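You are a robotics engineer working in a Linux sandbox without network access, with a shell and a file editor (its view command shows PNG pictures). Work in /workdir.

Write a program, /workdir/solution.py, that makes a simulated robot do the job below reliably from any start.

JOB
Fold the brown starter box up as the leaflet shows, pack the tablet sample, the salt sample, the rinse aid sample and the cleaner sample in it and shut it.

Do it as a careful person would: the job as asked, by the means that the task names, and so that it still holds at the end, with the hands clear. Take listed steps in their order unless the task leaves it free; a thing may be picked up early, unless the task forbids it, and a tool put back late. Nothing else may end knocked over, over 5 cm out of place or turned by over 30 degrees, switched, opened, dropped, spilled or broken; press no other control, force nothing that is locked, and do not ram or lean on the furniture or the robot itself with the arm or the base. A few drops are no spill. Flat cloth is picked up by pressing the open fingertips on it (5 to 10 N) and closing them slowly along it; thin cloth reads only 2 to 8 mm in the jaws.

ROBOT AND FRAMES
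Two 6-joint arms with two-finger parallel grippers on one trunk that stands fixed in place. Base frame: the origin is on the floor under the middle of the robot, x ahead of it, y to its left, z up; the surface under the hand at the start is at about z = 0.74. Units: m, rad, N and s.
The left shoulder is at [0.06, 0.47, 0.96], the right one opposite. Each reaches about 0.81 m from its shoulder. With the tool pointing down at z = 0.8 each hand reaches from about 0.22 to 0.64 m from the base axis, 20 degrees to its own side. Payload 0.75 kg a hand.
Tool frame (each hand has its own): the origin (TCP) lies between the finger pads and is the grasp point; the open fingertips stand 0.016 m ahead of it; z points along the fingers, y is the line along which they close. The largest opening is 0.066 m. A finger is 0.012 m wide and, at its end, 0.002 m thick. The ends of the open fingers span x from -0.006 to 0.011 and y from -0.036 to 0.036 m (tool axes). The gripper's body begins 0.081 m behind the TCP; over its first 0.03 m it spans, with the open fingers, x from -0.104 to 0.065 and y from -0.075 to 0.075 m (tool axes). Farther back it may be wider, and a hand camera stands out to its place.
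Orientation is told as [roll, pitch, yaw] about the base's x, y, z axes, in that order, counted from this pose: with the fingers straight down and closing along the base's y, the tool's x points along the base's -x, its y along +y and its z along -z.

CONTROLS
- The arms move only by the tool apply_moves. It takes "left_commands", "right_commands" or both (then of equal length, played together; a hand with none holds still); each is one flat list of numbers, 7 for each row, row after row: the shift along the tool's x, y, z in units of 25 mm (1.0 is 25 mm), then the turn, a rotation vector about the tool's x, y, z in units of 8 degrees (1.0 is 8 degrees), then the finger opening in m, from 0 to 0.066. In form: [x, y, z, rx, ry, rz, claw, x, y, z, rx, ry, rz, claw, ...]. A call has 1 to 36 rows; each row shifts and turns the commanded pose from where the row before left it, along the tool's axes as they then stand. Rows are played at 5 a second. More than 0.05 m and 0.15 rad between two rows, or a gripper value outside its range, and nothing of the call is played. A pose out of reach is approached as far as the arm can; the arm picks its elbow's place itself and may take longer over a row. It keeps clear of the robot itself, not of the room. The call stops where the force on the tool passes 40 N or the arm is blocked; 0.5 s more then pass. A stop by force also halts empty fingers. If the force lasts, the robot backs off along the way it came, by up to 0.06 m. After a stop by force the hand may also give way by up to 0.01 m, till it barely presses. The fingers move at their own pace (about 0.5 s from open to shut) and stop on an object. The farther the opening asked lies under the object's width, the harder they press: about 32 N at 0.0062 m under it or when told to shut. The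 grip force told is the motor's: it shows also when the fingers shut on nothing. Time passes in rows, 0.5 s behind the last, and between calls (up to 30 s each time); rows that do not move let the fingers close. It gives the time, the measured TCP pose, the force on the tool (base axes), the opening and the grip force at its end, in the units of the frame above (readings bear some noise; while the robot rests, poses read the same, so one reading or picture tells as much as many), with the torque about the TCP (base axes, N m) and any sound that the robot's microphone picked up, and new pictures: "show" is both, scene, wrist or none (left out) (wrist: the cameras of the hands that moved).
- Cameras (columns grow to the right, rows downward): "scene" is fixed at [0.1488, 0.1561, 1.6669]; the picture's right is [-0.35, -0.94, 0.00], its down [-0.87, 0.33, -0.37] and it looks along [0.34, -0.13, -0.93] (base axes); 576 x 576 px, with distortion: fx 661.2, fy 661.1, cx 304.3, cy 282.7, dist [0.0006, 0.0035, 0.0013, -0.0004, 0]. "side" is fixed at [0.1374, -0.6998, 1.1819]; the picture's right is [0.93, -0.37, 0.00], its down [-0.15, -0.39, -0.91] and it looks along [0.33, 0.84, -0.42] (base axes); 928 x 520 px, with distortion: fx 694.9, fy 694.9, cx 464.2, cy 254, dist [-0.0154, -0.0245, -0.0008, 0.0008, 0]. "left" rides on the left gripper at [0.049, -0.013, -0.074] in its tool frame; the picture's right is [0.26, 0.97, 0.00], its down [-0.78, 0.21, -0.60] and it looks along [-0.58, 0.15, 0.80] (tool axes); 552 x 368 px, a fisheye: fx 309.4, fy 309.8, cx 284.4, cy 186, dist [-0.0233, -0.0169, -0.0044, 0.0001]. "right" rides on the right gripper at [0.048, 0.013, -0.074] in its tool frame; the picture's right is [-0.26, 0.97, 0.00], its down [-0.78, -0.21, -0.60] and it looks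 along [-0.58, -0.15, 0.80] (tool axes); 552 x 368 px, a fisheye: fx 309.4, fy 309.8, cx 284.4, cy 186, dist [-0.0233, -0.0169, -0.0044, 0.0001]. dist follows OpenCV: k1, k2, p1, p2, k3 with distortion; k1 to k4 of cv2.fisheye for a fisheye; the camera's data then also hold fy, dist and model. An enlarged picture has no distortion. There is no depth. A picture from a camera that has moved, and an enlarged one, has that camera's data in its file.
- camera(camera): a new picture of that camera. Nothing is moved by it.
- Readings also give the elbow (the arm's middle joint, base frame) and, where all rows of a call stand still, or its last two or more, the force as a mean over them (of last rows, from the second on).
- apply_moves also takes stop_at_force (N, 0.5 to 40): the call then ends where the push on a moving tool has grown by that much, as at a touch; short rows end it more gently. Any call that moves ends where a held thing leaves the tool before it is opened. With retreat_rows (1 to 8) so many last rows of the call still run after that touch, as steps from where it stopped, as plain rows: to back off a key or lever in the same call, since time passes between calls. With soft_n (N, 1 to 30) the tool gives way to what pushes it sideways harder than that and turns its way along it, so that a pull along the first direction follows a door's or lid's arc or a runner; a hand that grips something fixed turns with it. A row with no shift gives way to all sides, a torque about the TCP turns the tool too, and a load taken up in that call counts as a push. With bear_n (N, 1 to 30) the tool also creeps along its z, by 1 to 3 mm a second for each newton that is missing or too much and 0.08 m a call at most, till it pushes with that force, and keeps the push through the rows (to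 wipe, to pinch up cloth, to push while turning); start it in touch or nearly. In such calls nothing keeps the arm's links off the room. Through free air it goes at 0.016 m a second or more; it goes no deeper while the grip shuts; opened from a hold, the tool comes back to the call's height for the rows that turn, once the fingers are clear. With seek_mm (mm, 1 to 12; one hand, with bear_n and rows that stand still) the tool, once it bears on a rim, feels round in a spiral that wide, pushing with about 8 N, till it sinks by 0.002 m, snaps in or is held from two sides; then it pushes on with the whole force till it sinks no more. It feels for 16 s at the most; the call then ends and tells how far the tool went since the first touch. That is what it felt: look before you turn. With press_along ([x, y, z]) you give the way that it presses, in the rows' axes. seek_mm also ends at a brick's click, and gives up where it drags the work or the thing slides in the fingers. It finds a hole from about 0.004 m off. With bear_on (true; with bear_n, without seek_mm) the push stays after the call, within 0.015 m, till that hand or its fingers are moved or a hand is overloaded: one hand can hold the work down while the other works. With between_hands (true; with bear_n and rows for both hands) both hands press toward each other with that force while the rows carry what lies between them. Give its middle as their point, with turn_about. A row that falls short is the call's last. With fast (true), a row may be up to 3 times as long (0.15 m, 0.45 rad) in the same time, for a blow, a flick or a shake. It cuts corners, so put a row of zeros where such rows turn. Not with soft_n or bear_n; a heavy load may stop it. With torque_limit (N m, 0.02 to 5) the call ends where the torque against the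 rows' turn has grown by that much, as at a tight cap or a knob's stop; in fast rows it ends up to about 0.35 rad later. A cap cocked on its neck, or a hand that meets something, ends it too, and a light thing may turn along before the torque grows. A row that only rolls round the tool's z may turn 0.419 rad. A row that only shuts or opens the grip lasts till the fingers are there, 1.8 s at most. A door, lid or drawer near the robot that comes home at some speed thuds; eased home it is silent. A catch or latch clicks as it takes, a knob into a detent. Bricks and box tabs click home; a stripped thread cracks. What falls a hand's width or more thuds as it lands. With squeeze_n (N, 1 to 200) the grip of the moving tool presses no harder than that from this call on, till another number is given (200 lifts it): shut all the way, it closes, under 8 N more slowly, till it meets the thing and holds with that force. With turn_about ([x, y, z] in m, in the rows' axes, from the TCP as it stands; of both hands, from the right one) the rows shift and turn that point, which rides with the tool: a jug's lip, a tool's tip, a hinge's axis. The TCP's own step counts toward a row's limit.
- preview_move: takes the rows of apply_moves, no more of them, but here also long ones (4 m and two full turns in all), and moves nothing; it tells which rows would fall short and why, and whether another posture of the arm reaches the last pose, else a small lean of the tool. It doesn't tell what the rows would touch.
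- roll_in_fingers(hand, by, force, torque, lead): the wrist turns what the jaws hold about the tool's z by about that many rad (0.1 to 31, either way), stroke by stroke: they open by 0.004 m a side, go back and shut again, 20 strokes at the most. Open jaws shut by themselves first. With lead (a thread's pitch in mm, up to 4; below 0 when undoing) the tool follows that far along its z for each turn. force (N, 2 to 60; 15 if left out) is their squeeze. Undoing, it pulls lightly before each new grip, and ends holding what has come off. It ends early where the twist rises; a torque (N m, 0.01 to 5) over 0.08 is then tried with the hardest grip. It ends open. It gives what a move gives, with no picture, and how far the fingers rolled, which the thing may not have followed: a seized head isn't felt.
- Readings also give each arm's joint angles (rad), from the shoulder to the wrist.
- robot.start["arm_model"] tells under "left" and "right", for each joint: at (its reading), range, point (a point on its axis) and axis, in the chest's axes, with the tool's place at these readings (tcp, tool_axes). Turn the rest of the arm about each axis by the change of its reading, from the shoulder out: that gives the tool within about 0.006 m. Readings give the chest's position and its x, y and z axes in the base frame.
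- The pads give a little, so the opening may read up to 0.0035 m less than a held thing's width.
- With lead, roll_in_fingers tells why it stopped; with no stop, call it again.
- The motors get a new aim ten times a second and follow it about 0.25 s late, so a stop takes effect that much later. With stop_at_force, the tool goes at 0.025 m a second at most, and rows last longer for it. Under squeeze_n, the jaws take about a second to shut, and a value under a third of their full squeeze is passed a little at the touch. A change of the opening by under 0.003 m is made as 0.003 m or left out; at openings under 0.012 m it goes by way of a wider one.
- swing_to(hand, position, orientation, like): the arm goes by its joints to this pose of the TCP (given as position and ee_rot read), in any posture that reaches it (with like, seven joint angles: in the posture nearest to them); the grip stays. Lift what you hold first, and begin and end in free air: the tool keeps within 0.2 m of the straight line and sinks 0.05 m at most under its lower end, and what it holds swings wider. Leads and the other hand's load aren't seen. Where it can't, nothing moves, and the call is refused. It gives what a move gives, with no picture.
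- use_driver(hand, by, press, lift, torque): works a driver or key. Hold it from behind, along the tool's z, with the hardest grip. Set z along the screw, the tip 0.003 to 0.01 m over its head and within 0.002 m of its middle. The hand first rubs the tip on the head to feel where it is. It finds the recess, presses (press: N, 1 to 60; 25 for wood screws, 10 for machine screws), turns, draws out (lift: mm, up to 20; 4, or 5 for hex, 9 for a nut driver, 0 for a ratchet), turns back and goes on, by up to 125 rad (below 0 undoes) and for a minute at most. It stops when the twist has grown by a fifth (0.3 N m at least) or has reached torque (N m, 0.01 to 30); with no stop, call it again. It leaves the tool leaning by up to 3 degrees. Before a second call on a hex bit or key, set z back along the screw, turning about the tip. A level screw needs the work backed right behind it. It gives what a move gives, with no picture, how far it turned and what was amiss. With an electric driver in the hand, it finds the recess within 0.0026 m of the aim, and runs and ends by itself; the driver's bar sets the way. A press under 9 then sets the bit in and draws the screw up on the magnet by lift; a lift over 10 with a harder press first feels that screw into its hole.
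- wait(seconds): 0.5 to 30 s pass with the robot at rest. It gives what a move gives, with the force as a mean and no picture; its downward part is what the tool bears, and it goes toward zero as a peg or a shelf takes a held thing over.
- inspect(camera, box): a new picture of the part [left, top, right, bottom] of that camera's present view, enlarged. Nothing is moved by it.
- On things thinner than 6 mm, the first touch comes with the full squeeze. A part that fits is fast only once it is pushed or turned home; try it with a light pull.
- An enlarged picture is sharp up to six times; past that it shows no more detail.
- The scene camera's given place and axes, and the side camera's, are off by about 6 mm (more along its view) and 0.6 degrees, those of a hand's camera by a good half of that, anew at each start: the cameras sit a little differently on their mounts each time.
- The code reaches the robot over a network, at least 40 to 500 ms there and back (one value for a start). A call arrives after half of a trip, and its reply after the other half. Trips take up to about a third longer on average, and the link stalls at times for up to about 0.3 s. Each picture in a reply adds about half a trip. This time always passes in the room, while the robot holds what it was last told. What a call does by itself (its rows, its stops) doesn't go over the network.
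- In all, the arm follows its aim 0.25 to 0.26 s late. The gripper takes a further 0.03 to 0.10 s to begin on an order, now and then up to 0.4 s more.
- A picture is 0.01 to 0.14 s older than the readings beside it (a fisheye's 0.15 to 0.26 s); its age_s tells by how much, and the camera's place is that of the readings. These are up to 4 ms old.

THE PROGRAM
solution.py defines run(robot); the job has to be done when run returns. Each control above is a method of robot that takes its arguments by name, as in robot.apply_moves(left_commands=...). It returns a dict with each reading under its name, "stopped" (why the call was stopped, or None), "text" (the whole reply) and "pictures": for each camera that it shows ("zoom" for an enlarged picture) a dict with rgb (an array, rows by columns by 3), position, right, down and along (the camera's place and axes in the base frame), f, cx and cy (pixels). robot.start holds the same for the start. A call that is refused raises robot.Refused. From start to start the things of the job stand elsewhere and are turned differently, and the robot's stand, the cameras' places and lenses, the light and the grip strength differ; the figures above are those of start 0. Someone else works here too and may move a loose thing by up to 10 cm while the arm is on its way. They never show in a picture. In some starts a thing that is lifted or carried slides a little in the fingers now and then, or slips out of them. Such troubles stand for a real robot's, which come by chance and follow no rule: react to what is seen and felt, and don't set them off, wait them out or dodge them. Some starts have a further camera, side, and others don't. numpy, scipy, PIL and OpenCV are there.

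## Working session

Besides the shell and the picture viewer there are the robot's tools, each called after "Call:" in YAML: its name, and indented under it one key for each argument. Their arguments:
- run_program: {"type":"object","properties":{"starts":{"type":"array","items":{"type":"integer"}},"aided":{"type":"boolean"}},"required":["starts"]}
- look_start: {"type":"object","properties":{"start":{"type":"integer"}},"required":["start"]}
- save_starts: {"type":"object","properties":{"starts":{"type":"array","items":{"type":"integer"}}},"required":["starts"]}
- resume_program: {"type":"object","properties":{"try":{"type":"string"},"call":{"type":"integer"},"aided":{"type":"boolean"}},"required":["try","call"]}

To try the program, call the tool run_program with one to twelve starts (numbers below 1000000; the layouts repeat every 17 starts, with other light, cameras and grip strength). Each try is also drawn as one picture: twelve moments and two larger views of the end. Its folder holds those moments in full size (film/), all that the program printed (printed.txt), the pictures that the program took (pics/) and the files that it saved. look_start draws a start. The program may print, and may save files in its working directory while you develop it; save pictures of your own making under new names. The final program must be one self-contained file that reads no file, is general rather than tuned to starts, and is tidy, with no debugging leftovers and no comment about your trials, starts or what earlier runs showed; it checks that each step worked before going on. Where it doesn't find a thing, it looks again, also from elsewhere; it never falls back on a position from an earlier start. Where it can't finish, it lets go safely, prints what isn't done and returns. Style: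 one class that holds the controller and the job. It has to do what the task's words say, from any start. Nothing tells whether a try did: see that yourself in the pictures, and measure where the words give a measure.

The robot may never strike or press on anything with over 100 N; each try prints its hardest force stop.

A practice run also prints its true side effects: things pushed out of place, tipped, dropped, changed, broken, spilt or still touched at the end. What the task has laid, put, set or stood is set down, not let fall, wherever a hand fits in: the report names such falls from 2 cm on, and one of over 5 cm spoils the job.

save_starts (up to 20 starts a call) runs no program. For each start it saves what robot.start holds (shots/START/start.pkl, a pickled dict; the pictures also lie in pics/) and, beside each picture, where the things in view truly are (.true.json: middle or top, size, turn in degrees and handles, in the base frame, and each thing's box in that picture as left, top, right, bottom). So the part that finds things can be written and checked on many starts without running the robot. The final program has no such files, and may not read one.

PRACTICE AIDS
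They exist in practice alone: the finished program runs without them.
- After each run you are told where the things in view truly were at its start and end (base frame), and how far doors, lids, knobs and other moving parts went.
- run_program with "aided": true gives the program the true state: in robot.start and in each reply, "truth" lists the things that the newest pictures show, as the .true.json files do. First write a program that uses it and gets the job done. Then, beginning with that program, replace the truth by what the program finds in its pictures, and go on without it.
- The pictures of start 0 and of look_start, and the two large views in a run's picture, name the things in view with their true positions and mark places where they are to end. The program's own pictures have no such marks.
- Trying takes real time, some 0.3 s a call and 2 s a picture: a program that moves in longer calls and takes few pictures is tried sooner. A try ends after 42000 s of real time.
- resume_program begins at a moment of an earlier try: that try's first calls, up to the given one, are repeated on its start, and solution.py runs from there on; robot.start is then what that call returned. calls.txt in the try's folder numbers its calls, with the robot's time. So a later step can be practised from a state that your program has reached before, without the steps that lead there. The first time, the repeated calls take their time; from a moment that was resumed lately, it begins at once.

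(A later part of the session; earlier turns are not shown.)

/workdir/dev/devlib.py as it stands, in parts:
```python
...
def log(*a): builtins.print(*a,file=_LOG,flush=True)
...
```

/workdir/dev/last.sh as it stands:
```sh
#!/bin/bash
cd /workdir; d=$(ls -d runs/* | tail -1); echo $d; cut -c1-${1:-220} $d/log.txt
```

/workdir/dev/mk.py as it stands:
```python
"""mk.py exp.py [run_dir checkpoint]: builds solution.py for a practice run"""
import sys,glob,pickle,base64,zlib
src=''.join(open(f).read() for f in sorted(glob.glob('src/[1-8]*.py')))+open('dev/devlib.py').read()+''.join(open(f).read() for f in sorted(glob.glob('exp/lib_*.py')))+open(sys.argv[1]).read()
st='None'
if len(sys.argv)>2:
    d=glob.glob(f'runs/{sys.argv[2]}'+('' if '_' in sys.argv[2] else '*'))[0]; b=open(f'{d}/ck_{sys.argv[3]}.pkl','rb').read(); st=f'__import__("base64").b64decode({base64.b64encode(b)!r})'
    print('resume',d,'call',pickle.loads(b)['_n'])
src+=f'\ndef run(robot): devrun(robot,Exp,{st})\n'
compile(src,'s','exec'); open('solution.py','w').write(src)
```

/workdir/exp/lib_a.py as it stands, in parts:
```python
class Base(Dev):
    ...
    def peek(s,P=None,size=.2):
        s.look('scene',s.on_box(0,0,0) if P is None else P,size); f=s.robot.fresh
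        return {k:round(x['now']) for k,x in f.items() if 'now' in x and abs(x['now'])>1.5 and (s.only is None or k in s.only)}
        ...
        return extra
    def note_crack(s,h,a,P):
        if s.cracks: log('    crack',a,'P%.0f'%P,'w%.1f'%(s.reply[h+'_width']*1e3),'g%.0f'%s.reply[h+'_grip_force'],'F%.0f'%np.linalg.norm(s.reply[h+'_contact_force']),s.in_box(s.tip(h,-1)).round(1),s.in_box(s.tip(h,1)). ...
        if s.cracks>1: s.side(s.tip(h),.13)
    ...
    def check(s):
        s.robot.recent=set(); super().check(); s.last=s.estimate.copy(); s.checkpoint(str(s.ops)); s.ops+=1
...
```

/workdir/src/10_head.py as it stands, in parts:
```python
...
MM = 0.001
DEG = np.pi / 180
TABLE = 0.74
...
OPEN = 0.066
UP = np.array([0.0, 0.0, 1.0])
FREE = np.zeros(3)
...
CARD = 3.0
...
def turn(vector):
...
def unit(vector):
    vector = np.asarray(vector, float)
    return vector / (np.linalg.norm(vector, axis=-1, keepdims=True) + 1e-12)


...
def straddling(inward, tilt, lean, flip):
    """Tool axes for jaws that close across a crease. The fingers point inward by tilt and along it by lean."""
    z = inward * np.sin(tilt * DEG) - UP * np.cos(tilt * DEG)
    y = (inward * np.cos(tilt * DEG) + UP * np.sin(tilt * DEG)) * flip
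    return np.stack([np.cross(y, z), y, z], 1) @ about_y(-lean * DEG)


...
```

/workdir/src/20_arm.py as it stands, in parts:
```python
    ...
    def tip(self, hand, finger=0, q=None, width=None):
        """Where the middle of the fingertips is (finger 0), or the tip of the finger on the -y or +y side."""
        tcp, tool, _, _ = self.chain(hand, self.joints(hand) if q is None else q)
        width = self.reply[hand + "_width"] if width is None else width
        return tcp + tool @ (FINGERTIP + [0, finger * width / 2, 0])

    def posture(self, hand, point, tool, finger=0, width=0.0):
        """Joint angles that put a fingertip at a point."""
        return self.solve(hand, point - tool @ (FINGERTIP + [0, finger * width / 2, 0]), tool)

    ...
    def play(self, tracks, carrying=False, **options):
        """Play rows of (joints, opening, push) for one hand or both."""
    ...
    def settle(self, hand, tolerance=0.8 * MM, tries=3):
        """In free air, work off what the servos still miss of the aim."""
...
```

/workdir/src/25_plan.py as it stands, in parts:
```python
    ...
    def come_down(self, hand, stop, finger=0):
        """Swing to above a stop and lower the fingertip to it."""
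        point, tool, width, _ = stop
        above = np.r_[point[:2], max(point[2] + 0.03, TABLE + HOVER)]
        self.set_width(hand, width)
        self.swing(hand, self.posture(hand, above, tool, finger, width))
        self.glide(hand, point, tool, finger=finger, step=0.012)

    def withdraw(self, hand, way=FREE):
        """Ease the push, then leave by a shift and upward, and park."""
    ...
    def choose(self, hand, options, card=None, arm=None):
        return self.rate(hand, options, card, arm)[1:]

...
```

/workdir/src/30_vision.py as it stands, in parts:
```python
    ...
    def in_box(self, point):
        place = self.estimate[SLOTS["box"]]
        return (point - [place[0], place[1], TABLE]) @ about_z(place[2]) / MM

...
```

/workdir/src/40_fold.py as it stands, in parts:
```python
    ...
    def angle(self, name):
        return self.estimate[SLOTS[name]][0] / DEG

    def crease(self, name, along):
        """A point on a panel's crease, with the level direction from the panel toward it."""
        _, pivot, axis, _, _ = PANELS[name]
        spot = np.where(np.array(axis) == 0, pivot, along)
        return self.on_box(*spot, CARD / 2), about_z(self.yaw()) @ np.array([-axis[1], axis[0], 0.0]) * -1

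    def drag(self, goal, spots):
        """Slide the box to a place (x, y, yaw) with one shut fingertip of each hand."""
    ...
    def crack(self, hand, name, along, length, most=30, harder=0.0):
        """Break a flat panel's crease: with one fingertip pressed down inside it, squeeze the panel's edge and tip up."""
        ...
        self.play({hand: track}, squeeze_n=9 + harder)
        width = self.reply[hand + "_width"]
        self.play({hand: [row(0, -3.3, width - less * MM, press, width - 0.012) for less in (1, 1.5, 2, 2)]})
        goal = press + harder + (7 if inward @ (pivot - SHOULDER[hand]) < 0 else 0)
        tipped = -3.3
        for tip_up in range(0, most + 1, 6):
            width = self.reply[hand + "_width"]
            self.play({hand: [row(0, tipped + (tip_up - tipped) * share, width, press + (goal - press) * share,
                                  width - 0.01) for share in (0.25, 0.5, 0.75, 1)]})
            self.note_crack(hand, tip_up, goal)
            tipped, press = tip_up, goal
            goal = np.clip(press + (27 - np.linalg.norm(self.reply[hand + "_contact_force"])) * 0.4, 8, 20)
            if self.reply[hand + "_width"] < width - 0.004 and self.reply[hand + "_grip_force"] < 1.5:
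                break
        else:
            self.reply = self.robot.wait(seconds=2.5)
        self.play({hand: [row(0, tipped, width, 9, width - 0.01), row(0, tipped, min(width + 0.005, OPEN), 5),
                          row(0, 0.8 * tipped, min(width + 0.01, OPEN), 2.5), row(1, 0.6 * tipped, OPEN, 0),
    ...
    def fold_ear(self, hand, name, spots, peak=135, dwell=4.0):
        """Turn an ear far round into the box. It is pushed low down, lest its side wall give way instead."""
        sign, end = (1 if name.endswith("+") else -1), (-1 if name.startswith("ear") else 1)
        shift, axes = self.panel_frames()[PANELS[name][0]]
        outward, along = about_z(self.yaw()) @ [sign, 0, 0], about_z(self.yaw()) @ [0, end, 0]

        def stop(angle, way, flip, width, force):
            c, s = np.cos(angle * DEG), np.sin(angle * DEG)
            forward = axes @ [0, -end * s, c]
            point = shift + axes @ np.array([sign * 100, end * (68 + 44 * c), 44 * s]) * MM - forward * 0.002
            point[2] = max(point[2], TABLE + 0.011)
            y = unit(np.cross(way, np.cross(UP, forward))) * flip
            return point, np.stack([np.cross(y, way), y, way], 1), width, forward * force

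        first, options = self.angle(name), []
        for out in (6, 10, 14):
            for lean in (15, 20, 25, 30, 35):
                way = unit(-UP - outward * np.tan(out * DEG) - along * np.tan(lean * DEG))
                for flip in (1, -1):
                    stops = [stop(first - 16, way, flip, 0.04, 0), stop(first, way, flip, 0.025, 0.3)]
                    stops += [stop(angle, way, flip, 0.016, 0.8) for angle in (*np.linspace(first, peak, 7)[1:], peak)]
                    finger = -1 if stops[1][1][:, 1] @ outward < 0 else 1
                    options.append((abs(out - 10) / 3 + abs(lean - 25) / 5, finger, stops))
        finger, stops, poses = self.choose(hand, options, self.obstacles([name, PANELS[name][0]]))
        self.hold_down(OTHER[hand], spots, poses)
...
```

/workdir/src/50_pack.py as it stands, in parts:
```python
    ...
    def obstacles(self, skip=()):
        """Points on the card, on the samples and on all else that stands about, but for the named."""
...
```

View /workdir/view/a.png

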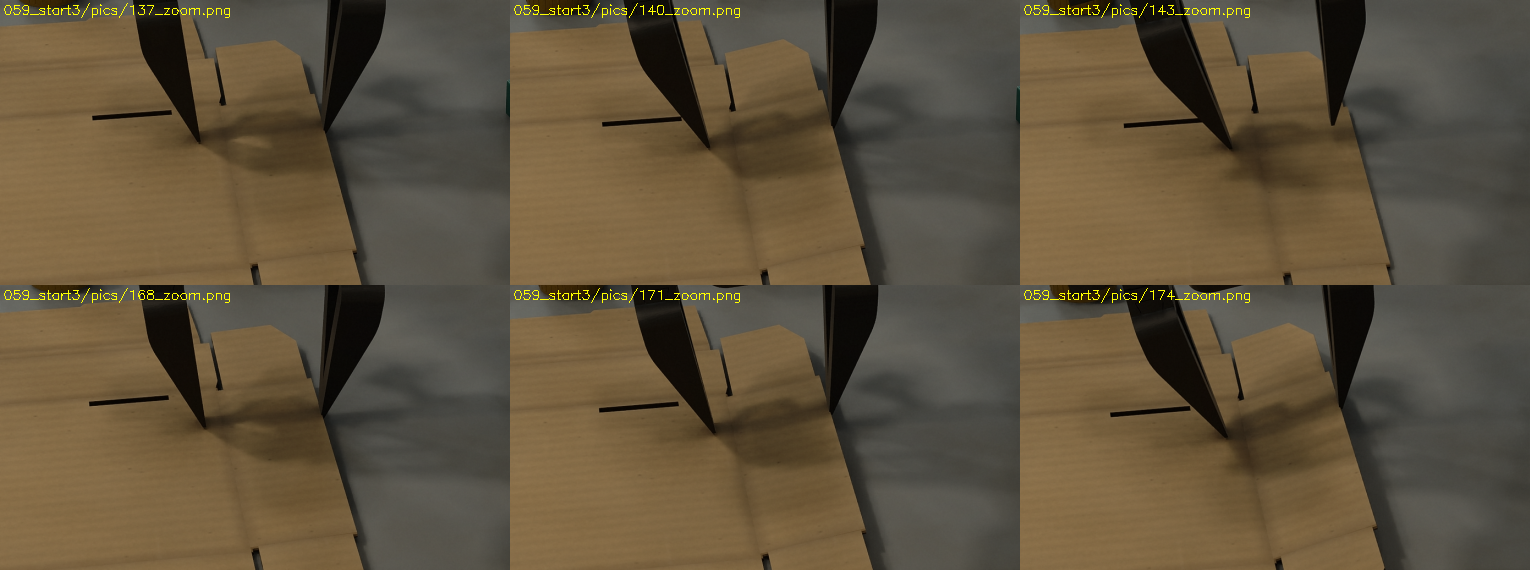

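```bash
cd /workdir; python3 - <<'E'
s=open('src/40_fold.py').read()
s=s.replace('''                                  width - 0.01) for share in (0.25, 0.5, 0.75, 1)]})
''','''                                  width - 0.01) for share in (0.25, 0.5, 0.75, 1)]}, squeeze_n=self.SQ[min(tip_up // 6, 2)] + harder)
''')
s=s.replace("    def note_crack(","    SQ = (9, 14, 16)\n\n    def note_crack(")
s=s.replace('''            point[2] = max(point[2], TABLE + 0.011)
''','''            point[2] = TABLE + np.interp(angle, (first, peak), (19, 10)) * MM
''')
s=s.replace('''        first, options = self.angle(name), []
        for out in''','''        for out in''').replace('''        def stop(angle, way''','''        first, options = self.angle(name), []

        def stop(angle, way''').replace("[0, end, 0]\n\n        first","[0, end, 0]\n        first")
open('src/40_fold.py','w').write(s)
s=open('exp/lib_a.py').read()
s=s.replace("        if s.cracks: log(","        s.notes.append('%.1f/%.0f/%.0f'%(s.reply[h+'_width']*1e3,s.reply[h+'_grip_force'],np.linalg.norm(s.reply[h+'_contact_force'])))\n        if s.cracks: log(")
open('exp/lib_a.py','w').write(s)
E
cat > exp/a.py <<'E'
class Exp(Base):
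    def main(s):
        s.crack('left','side-',-35,.045); s.check()
        s.crack('right','wing-',196,.0375); s.check()
        s.crack('right','flap',0,.0365); s.check()
        s.drag(np.array([.395,0,np.pi]),{'left':(0,-90),'right':(0,175)}); s.check()
        s.crack('left','side+',-35,.045); s.check()
        s.crack('left','inner',0,.042,36); s.check()
        s.crack('right','wing+',196,.0375); s.check()
E
python3 dev/mk.py exp/a.py 057_start3 2
```

```text
resume runs/057_start3 call 99
```

Call:
resume_program:
  try: "057_start3"
  call: 99
  aided: true

```text
start 3: the program ran to its end; ended at 403 s after 163 calls; force stops 0; side effects: none; picture: runs/060_start3/film.png
truly, at the start (base frame, m): brown starter box middle [0.395, -0.025, 0.741], turned 179.0 degrees; tablet sample middle [0.606, -0.083, 0.749], turned 175.0 degrees; brown starter box inside top [0.395, -0.026, 0.743], turned 179.0 degrees; salt sample middle [0.604, 0.042, 0.749], turned -166.0 degrees; rinse aid sample middle [0.677, -0.167, 0.749], turned -104.0 degrees; cleaner sample middle [0.595, -0.258, 0.749], turned 136.0 degrees; brown starter box front wall middle [0.396, 0.07, 0.741], turned to -0.0 degrees (shut 90.0, open 0.0); brown starter box wall top middle [0.396, 0.096, 0.741], turned to -0.0 degrees (shut 90.0, open 0.0); brown starter box right front ear middle [0.282, 0.074, 0.741], turned to -0.0 degrees (shut 90.0, open 0.0); brown starter box lid middle [0.392, -0.208, 0.741], turned to -0.0 degrees (shut 90.0, open 0.0); brown starter box inner wall middle [0.397, 0.121, 0.741], turned to 0.0 degrees (shut 90.0, open 0.0); brown starter box right side middle [0.28, -0.023, 0.741], turned to 0.0 degrees (shut 90.0, open 0.0);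 brown starter box lid flap middle [0.391, -0.292, 0.741], turned to 0.0 degrees (shut 90.0, open 0.0); brown starter box right lid wing middle [0.288, -0.209, 0.741], turned to 0.0 degrees (shut 90.0, open 0.0); brown starter box back wall middle [0.393, -0.119, 0.741], turned to -0.0 degrees (shut 90.0, open 0.0); brass hose adapter middle [0.358, 0.212, 0.759], turned -90.0 degrees
truly, at the end (base frame, m): brown starter box middle [0.406, -0.014, 0.742], turned 179.0 degrees; tablet sample middle [0.606, -0.083, 0.749], turned 175.0 degrees; brown starter box inside top [0.406, -0.016, 0.743], turned 179.0 degrees; salt sample middle [0.604, 0.042, 0.749], turned -166.0 degrees; rinse aid sample middle [0.677, -0.167, 0.749], turned -104.0 degrees; cleaner sample middle [0.595, -0.258, 0.749], turned 136.0 degrees; green flow restrictor middle [0.353, 0.33, 0.746], turned -90.0 degrees; inlet valve body middle [0.452, 0.44, 0.765], turned -90.0 degrees; yellow strainer middle [0.348, 0.275, 0.75], turned -90.0 degrees; brown starter box lid flap middle [0.402, -0.281, 0.745], turned to 11.8 degrees (shut 90.0, open 0.0); orange coil middle [0.446, 0.311, 0.755], turned -95.0 degrees; bamboo tray middle [0.423, -0.563, 0.751], turned -90.0 degrees; steel plunger middle [0.433, 0.588, 0.765], turned -90.0 degrees; brass hose adapter middle [0.358, 0.212, 0.759], turned -90.0 degrees; plunger block middle [0.433, 0.61, 0.748], turned -90.0 degrees; brown starter box right lid wing middle [0.3, -0.198, 0.744], turned to 7.7 degrees (shut 90.0, open 0.0)
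truly, parts that move: brown starter box front wall turns from 90 (shut) to 0 (open) degrees: -0 at the start, -0.1 to 0.2 on the way, -0 at the end; brown starter box wall top turns from 90 (shut) to 0 (open) degrees: -0 at the start, -0 to 11.6 on the way, 0.2 at the end; brown starter box right front ear turns from 90 (shut) to 0 (open) degrees: -0 at the start, -0 to -0 on the way, 0 at the end; brown starter box lid turns from 90 (shut) to 0 (open) degrees: -0 at the start, -0 to 0.1 on the way, 0 at the end; brown starter box inner wall turns from 90 (shut) to 0 (open) degrees: 0 at the start, 0 to 34.4 on the way, 14.1 at the end; brown starter box right side turns from 90 (shut) to 0 (open) degrees: 0 at the start, 0 to 17 on the way, 5.5 at the end; brown starter box lid flap turns from 90 (shut) to 0 (open) degrees: 0 at the start, 0 to 28.7 on the way, 11.8 at the end; brown starter box right lid wing turns from 90 (shut) to 0 (open) degrees: 0 at the start, 0 to 25 on the way, 7.7 at the end
```

```bash
cd /workdir; dev/last.sh 190
```

```text
runs/060_start3
 2 c123 t179 crack side- | 55.9/6/31 55.4/12/27 44.9/0/25 =>  @343,4,-178 d[-6, -1, 2]
 3 c147 t213 crack wing- | 53.1/8/25 52.7/12/26 52.0/15/28 51.1/15/27 39.3/0/24 => wing-10 @340,5,-179 d[-3, 1, -1]
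 4 c171 t252 crack flap | 49.7/8/25 49.2/11/29 48.5/14/29 47.8/15/28 35.7/0/21 => flap12 @340,19,-179 d[0, 14, 0]
 5 c188 t284 drag |  =>  @391,1,-179 d[-4, 1, 1]
 6 c213 t324 crack side+ | 52.9/6/28 52.7/12/27 52.2/15/28 40.7/0/19 => side+6 @399,-2,-180 d[8, -3, -1]
 7 c240 t369 crack inner | 51.3/9/29 51.1/12/27 50.6/15/26 50.1/14/29 45.1/16/29 44.6/14/30 43.9/15/23 => inner14 @394,-16,178 d[-5, -14, -2]
 8 c262 t403 crack wing+ | 42.6/9/30 42.1/12/28 41.6/15/27 41.4/14/28 33.1/0/22 => wing+8 @406,-14,179 d[12, 2, 1]
```

```bash
cd /workdir; cat > exp/a.py <<'E'
class Exp(Base):
    def crack2(self, hand, name, along, length, inside, squeeze, goal, stepdeg, slow):
        hinge, inward = self.crease(name, along); options = []
        for flip in (1, -1):
            for lean in range(-18, 19, 2):
                slant = np.arcsin(straddling(inward, 0, lean, flip)[2] @ unit([4.8, 0, 0.4])) / DEG
                if -13 < slant < 1:
                    pivot = hinge + inward * inside + UP * (CARD / 2 - 4.8 * np.sin(slant * DEG)) * MM
                    options.append((abs(slant + 5) / 8, flip, [(pivot, straddling(inward, tilt, lean, flip), OPEN - 0.005, FREE) for tilt in (0, -30)]))
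        finger, stops, _ = self.choose(hand, options, self.obstacles([name]))
        pivot, level = stops[0][:2]
        def row(height, tip_up, width, press, order=None):
            tool = turn(np.cross(UP, inward) * tip_up * DEG) @ level
            return self.posture(hand, pivot + UP * height * MM, tool, finger, width), order or width, -UP * press
        self.come_down(hand, (pivot + UP * 0.01, turn(np.cross(UP, inward) * -5 * DEG) @ level, OPEN, FREE), finger)
        self.settle(hand)
        width, press = length + inside - 0.002, 9.0
        track = [row(6, -5, OPEN, 0), row(4, -5, OPEN, 0.5), row(2.7, -5, OPEN, 1.5)]
        track += [row(2.5, -5, gap, 1.5) for gap in np.linspace(OPEN, width, 4)[1:]]
        track += [row(1, -4, width, 3), row(0, -3.5, width, 6), row(0, -3.3, width, press)]
        self.doubtful = [name]
        def tell(tag):
            self.peek(self.tip(hand)); a=self.robot.T[name]['now']; d=self.tip(hand,-finger)-self.tip(hand,finger); phi=np.degrees(np.arcsin(d[2]/np.linalg.norm(d)))
            log('  %s t%.1f ang %.1f phi %.1f w%.1f g%.0f F%.0f overlap %.2f'%(tag,self.reply['time'],a,phi,self.reply[hand+'_width']*1e3,self.reply[hand+'_grip_force'],np.linalg.norm(self.reply[hand+'_contact_force']),length*1e3*np.sin(a*DEG)-d[2]*1e3),self.in_box(self.tip(hand,finger)).round(1))
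        self.play({hand: track}, squeeze_n=squeeze); tell('down')
        width = self.reply[hand + "_width"]
        self.play({hand: [row(0, -3.3, width - less * MM, press, width - 0.012) for less in (1, 1.5, 2, 2)]}); tell('shut')
        tipped = -3.3
        for tip_up in np.arange(-1, 31, stepdeg):
            width = self.reply[hand + "_width"]
            self.play({hand: [row(0, tipped + (tip_up - tipped) * share, width, press + (goal - press) * share, width - 0.01) for share in np.linspace(0,1,slow+1)[1:]]})
            tipped, press = tip_up, goal; tell('%3d'%tip_up)
            if self.reply[hand + "_width"] < width - 0.003: break
        self.play({hand: [row(0, tipped, width, 9, width - 0.01), row(0, tipped, min(width + 0.005, OPEN), 5), row(0, 0.8 * tipped, min(width + 0.01, OPEN), 2.5), row(1, 0.6 * tipped, OPEN, 0), row(3, 0.4 * tipped, OPEN, 0), row(6, 0.2 * tipped, OPEN, 0), row(12, 0, OPEN, 0)]})
        self.withdraw(hand); self.check()
    def main(s):
        s.crack2('left','side-',-35,.045,.015,9,14,2.5,2)
        s.crack2('right','wing-',196,.0375,.007,9,14,2.5,2)
E
python3 dev/mk.py exp/a.py 057_start3 2
```

```text
resume runs/057_start3 call 99
```

Call:
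resume_program:
  try: "057_start3"
  call: 99
  aided: true

```text
start 3: the program ran to its end; ended at 208 s after 62 calls; force stops 0; side effects: none; picture: runs/061_start3/film.png
truly, at the start (base frame, m): brown starter box middle [0.395, -0.025, 0.741], turned 179.0 degrees; tablet sample middle [0.606, -0.083, 0.749], turned 175.0 degrees; brown starter box inside top [0.395, -0.026, 0.743], turned 179.0 degrees; salt sample middle [0.604, 0.042, 0.749], turned -166.0 degrees; rinse aid sample middle [0.677, -0.167, 0.749], turned -104.0 degrees; cleaner sample middle [0.595, -0.258, 0.749], turned 136.0 degrees; brown starter box front wall middle [0.396, 0.07, 0.741], turned to -0.0 degrees (shut 90.0, open 0.0); brown starter box wall top middle [0.396, 0.096, 0.741], turned to -0.0 degrees (shut 90.0, open 0.0); brown starter box right front ear middle [0.282, 0.074, 0.741], turned to -0.0 degrees (shut 90.0, open 0.0); brown starter box lid middle [0.392, -0.208, 0.741], turned to -0.0 degrees (shut 90.0, open 0.0); brown starter box inner wall middle [0.397, 0.121, 0.741], turned to 0.0 degrees (shut 90.0, open 0.0); brown starter box right side middle [0.28, -0.023, 0.741], turned to 0.0 degrees (shut 90.0, open 0.0); brown starter box lid flap middle [0.391, -0.292, 0.741], turned to 0.0 degrees (shut 90.0, open 0.0); brown starter box right lid wing middle [0.288, -0.209, 0.741], turned to 0.0 degrees (shut 90.0, open 0.0); brown starter box back wall middle [0.393, -0.119, 0.741], turned to -0.0 degrees (shut 90.0, open 0.0); brass hose adapter middle [0.358, 0.212, 0.759], turned -90.0 degrees
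truly, at the end (base frame, m): brown starter box middle [0.341, 0.006, 0.742], turned -179.0 degrees; tablet sample middle [0.606, -0.083, 0.749], turned 175.0 degrees; brown starter box inside top [0.341, 0.004, 0.743], turned -179.0 degrees; salt sample middle [0.604, 0.042, 0.749], turned -166.0 degrees; rinse aid sample middle [0.677, -0.167, 0.749], turned -104.0 degrees; cleaner sample middle [0.595, -0.258, 0.749], turned 136.0 degrees; green flow restrictor middle [0.353, 0.33, 0.746], turned -90.0 degrees; inlet valve body middle [0.452, 0.44, 0.765], turned -90.0 degrees; yellow strainer middle [0.348, 0.275, 0.75], turned -90.0 degrees; brown starter box lid flap middle [0.346, -0.262, 0.742], turned to 0.1 degrees (shut 90.0, open 0.0); orange coil middle [0.446, 0.311, 0.755], turned -95.0 degrees; bamboo tray middle [0.423, -0.563, 0.751], turned -90.0 degrees; steel plunger middle [0.433, 0.588, 0.765], turned -90.0 degrees; brass hose adapter middle [0.358, 0.212, 0.759], turned -90.0 degrees; plunger block middle [0.433, 0.61, 0.748], turned -90.0 degrees; blue coil middle [0.446, 0.229, 0.755], turned -83.0 degrees
truly, parts that move: brown starter box front wall turns from 90 (shut) to 0 (open) degrees: -0 at the start, -0 to -0 on the way, -0 at the end; brown starter box wall top turns from 90 (shut) to 0 (open) degrees: -0 at the start, -0 to 0.1 on the way, 0.1 at the end; brown starter box right front ear turns from 90 (shut) to 0 (open) degrees: -0 at the start, -0 to -0 on the way, 0 at the end; brown starter box lid turns from 90 (shut) to 0 (open) degrees: -0 at the start, -0 to -0 on the way, -0 at the end; brown starter box inner wall turns from 90 (shut) to 0 (open) degrees: 0 at the start, 0 to 0 on the way, -0 at the end; brown starter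 box right side turns from 90 (shut) to 0 (open) degrees: 0 at the start, 0 to 0 on the way, 0 at the end; brown starter box lid flap turns from 90 (shut) to 0 (open) degrees: 0 at the start, 0 to 0.1 on the way, 0.1 at the end; brown starter box right lid wing turns from 90 (shut) to 0 (open) degrees: 0 at the start, 0 to 0 on the way, 0 at the end
```

```bash
cd /workdir; dev/last.sh 190
```

```text
runs/061_start3
  down t149.8 ang 0.0 phi -2.5 w57.0 g1 F21 overlap 2.53 [-80.2 -37.8   1.8]
  shut t151.3 ang 0.0 phi -2.5 w56.8 g9 F22 overlap 2.52 [-80.1 -37.8   1.8]
   -1 t152.6 ang 2.8 phi -0.6 w56.8 g9 F27 overlap 2.75 [-80.1 -37.7   1.8]
    1 t153.7 ang 5.6 phi 1.7 w56.6 g9 F26 overlap 2.70 [-80.2 -37.6   1.8]
    4 t154.8 ang 8.3 phi 3.7 w56.6 g8 F27 overlap 2.84 [-80.  -37.8   1.8]
    6 t155.9 ang 11.2 phi 6.1 w56.4 g8 F27 overlap 2.73 [-80.  -37.7   2.1]
    9 t157.5 ang 0.0 phi 8.0 w46.0 g0 F24 overlap -6.41 [-80.4 -37.8   2.3]
 2 c130 t175  |  =>  @344,4,-179 d[-5, -1, 1]
  down t182.4 ang 0.3 phi -3.2 w47.8 g7 F13 overlap 2.89 [-79.7 199.2   1.1]
  shut t183.9 ang 0.2 phi -3.2 w47.8 g7 F13 overlap 2.82 [-79.8 199.2   1.1]
   -1 t185.0 ang 2.4 phi -1.6 w47.6 g7 F21 overlap 2.88 [-79.9 199.3   1.1]
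    1 t186.1 ang 5.3 phi 0.7 w47.6 g6 F21 overlap 2.92 [-80.  199.    1.2]
    4 t187.2 ang 8.7 phi 3.2 w47.6 g6 F22 overlap 3.01 [-79.8 199.2   1.1]
    6 t188.8 ang 11.7 phi 5.8 w47.1 g9 F21 overlap 2.84 [-80.4 199.3   1.3]
    9 t189.9 ang 14.4 phi 8.1 w46.9 g8 F22 overlap 2.73 [-80.3 199.1   1.4]
   11 t191.5 ang 0.1 phi 10.3 w37.0 g0 F24 overlap -6.56 [-81.  198.9   1.4]
 3 c161 t208  |  =>  @341,6,-179 d[-3, 2, 0]
```

```bash
cd /workdir; python3 - <<'E'
s=open('exp/a.py').read()
s=s.replace("stepdeg, slow):","stepdeg, slow, sq2=None, want=-5):").replace("abs(slant + 5) / 8","abs(slant - want) / 2").replace("-13 < slant < 1","-20 < slant < 8")
s=s.replace("np.linspace(0,1,slow+1)[1:]]})","np.linspace(0,1,slow+1)[1:]]},squeeze_n=sq2 if sq2 and tip_up>0 else squeeze)")
s=s.replace("""            log('  %s t%.1f ang""","""            self.notes.append('%.0f/%.0f'%(a,self.reply[hand+'_grip_force']))
            if tag=='shut': self.notes.append('w%.1f ov%.1f'%(self.reply[hand+'_width']*1e3,length*1e3*np.sin(a*DEG)-d[2]*1e3))
            if 0: log('  %s t%.1f ang""")
s=s[:s.index('    def main')]+'''    def main(s):
        s.crack2('left','side-',-35,.045,.015,5,14,1.5,1)
        s.crack2('left','side-',-35,.045,.015,9,14,1.5,1,want=0)
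        s.crack2('left','side-',-35,.045,.015,9,14,1.5,1,want=-14)
        s.crack2('left','side-',-35,.045,.015,9,14,1.5,1,18)
        s.crack2('right','wing-',196,.0375,.007,5,14,1.5,1)
        s.crack2('right','wing-',196,.0375,.007,9,14,1.5,1,16)
        s.crack2('right','flap',0,.0365,.007,9,14,1.5,1,16,0)
'''
open('exp/a.py','w').write(s)
E
python3 dev/mk.py exp/a.py 057_start3 2
```

```text
resume runs/057_start3 call 99
```

Call:
resume_program:
  try: "057_start3"
  call: 99
  aided: true

```text
start 3: the program ran to its end; ended at 398 s after 286 calls; force stops 1, the hardest at 47 N; side effects: none; picture: runs/062_start3/film.png
truly, at the start (base frame, m): brown starter box middle [0.395, -0.025, 0.741], turned 179.0 degrees; tablet sample middle [0.606, -0.083, 0.749], turned 175.0 degrees; brown starter box inside top [0.395, -0.026, 0.743], turned 179.0 degrees; salt sample middle [0.604, 0.042, 0.749], turned -166.0 degrees; rinse aid sample middle [0.677, -0.167, 0.749], turned -104.0 degrees; cleaner sample middle [0.595, -0.258, 0.749], turned 136.0 degrees; brown starter box front wall middle [0.396, 0.07, 0.741], turned to -0.0 degrees (shut 90.0, open 0.0); brown starter box wall top middle [0.396, 0.096, 0.741], turned to -0.0 degrees (shut 90.0, open 0.0); brown starter box right front ear middle [0.282, 0.074, 0.741], turned to -0.0 degrees (shut 90.0, open 0.0); brown starter box lid middle [0.392, -0.208, 0.741], turned to -0.0 degrees (shut 90.0, open 0.0); brown starter box inner wall middle [0.397, 0.121, 0.741], turned to 0.0 degrees (shut 90.0, open 0.0); brown starter box right side middle [0.28, -0.023, 0.741], turned to 0.0 degrees (shut 90.0, open 0.0); brown starter box lid flap middle [0.391, -0.292,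 0.741], turned to 0.0 degrees (shut 90.0, open 0.0); brown starter box right lid wing middle [0.288, -0.209, 0.741], turned to 0.0 degrees (shut 90.0, open 0.0); brown starter box back wall middle [0.393, -0.119, 0.741], turned to -0.0 degrees (shut 90.0, open 0.0); brass hose adapter middle [0.358, 0.212, 0.759], turned -90.0 degrees
truly, at the end (base frame, m): brown starter box middle [0.315, 0.003, 0.742], turned -176.0 degrees; tablet sample middle [0.606, -0.083, 0.749], turned 175.0 degrees; brown starter box inside top [0.315, 0.001, 0.743], turned -176.0 degrees; salt sample middle [0.604, 0.042, 0.749], turned -166.0 degrees; rinse aid sample middle [0.677, -0.167, 0.749], turned -104.0 degrees; cleaner sample middle [0.595, -0.258, 0.749], turned 136.0 degrees; brown starter box lid flap middle [0.333, -0.264, 0.746], turned to 12.9 degrees (shut 90.0, open 0.0); brown starter box lid middle [0.327, -0.18, 0.741], turned to 0.0 degrees (shut 90.0, open 0.0); brown starter box left lid wing middle [0.431, -0.176, 0.742], turned to 3.3 degrees (shut 90.0, open 0.0); brown starter box right lid wing middle [0.224, -0.19, 0.742], turned to 0.3 degrees (shut 90.0, open 0.0); brown starter box back wall middle [0.321, -0.091, 0.742], turned to -0.0 degrees (shut 90.0, open 0.0); brown starter box left back ear middle [0.434, -0.083, 0.746], turned to 0.0 degrees (shut 90.0, open 0.0); brown starter box right back ear middle [0.208, -0.098, 0.742], turned to 0.2 degrees (shut 90.0, open 0.0); green flow restrictor middle [0.353, 0.33, 0.746], turned -90.0 degrees; inlet valve body middle [0.452, 0.44, 0.765], turned -90.0 degrees; yellow strainer middle [0.348, 0.275, 0.75], turned -90.0 degrees
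truly, parts that move: brown starter box front wall turns from 90 (shut) to 0 (open) degrees: -0 at the start, -0 to 0.3 on the way, 0.2 at the end; brown starter box wall top turns from 90 (shut) to 0 (open) degrees: -0 at the start, -0 to 0.1 on the way, 0 at the end; brown starter box right front ear turns from 90 (shut) to 0 (open) degrees: -0 at the start, -0 to -0 on the way, 0 at the end; brown starter box lid turns from 90 (shut) to 0 (open) degrees: -0 at the start, -0 to 0.1 on the way, 0 at the end; brown starter box inner wall turns from 90 (shut) to 0 (open) degrees: 0 at the start, 0 to 0 on the way, -0 at the end; brown starter box right side turns from 90 (shut) to 0 (open) degrees: 0 at the start, 0 to 0 on the way, 0 at the end; brown starter box lid flap turns from 90 (shut) to 0 (open) degrees: 0 at the start, 0 to 33.3 on the way, 12.9 at the end; brown starter box right lid wing turns from 90 (shut) to 0 (open) degrees: 0 at the start, 0 to 0.3 on the way, 0.3 at the end
EXC
```

```bash
cd /workdir; dev/last.sh 290
```

```text
runs/062_start3
 2 c140 t178  | 0/0 0/8 w55.0 ov2.7 2/7 4/7 6/6 8/6 9/6 11/6 12/5 14/5 0/0 =>  @341,3,-178 d[-8, -2, 2]
 3 c183 t221  | 0/0 0/9 w56.6 ov2.8 3/8 4/8 6/8 8/7 9/7 11/7 12/7 14/6 15/5 16/9 1/0 =>  @336,2,-177 d[-5, -1, 1]
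 4 c236 t263  | 1/0 1/8 w58.7 ov3.4 4/7 5/8 7/8 9/7 10/7 12/7 14/6 15/6 17/9 19/8 20/8 22/7 24/7 25/6 27/6 29/9 10/0 => side-10 @332,1,-176 d[-4, -1, 1]
 5 c267 t301  | 10/0 10/7 w56.4 ov10.6 12/5 14/15 16/16 17/16 20/17 20/12 =>  @323,0,-174 d[-9, -1, 2]
 6 c296 t332  | 0/4 0/3 w46.7 ov2.9 2/5 4/4 6/3 7/4 1/2 =>  @320,1,-175 d[-3, 1, -1]
 7 c335 t367  | 1/10 1/9 w47.1 ov3.4 3/9 5/16 7/16 9/15 11/15 13/14 15/14 17/14 3/0 => wing-3 @314,2,-176 d[-6, 1, -1]
   STOP call 385 stopped in row 1 (right hand): the force on the tool passed its limit at 47
nspace(0,1,slow+1)[1:]]},squeeze_n=sq2 if sq2 and tip_up>0 else squeeze)
    ~~~~~~~~~^^^^^^^^^^^^^^^^^^^^^^^^^^^^^^^^^^^^^^^^^^^^^^^^^^^^^^^^^^^^^^^^^^^^^^^^^^^^^^^^^^^^^^^^^^^^^^^^^^^^^^^^^^^^^^^^^^^^^^^^^^^^^^^^^^^^^^^^^^^^^^^^^^^^^^^^^^^^^^^^^^^^^^^^^^^^^^^^^^^^^^^^^^^^^^^^^^^
  File "solution.py", line 306, in play
    raise Setback(stopped.split(";")[0])
<run_path>.Setback: stopped in row 1 (right hand): the force on the tool passed its limit at 47 N (the readings are from after the stop)
```

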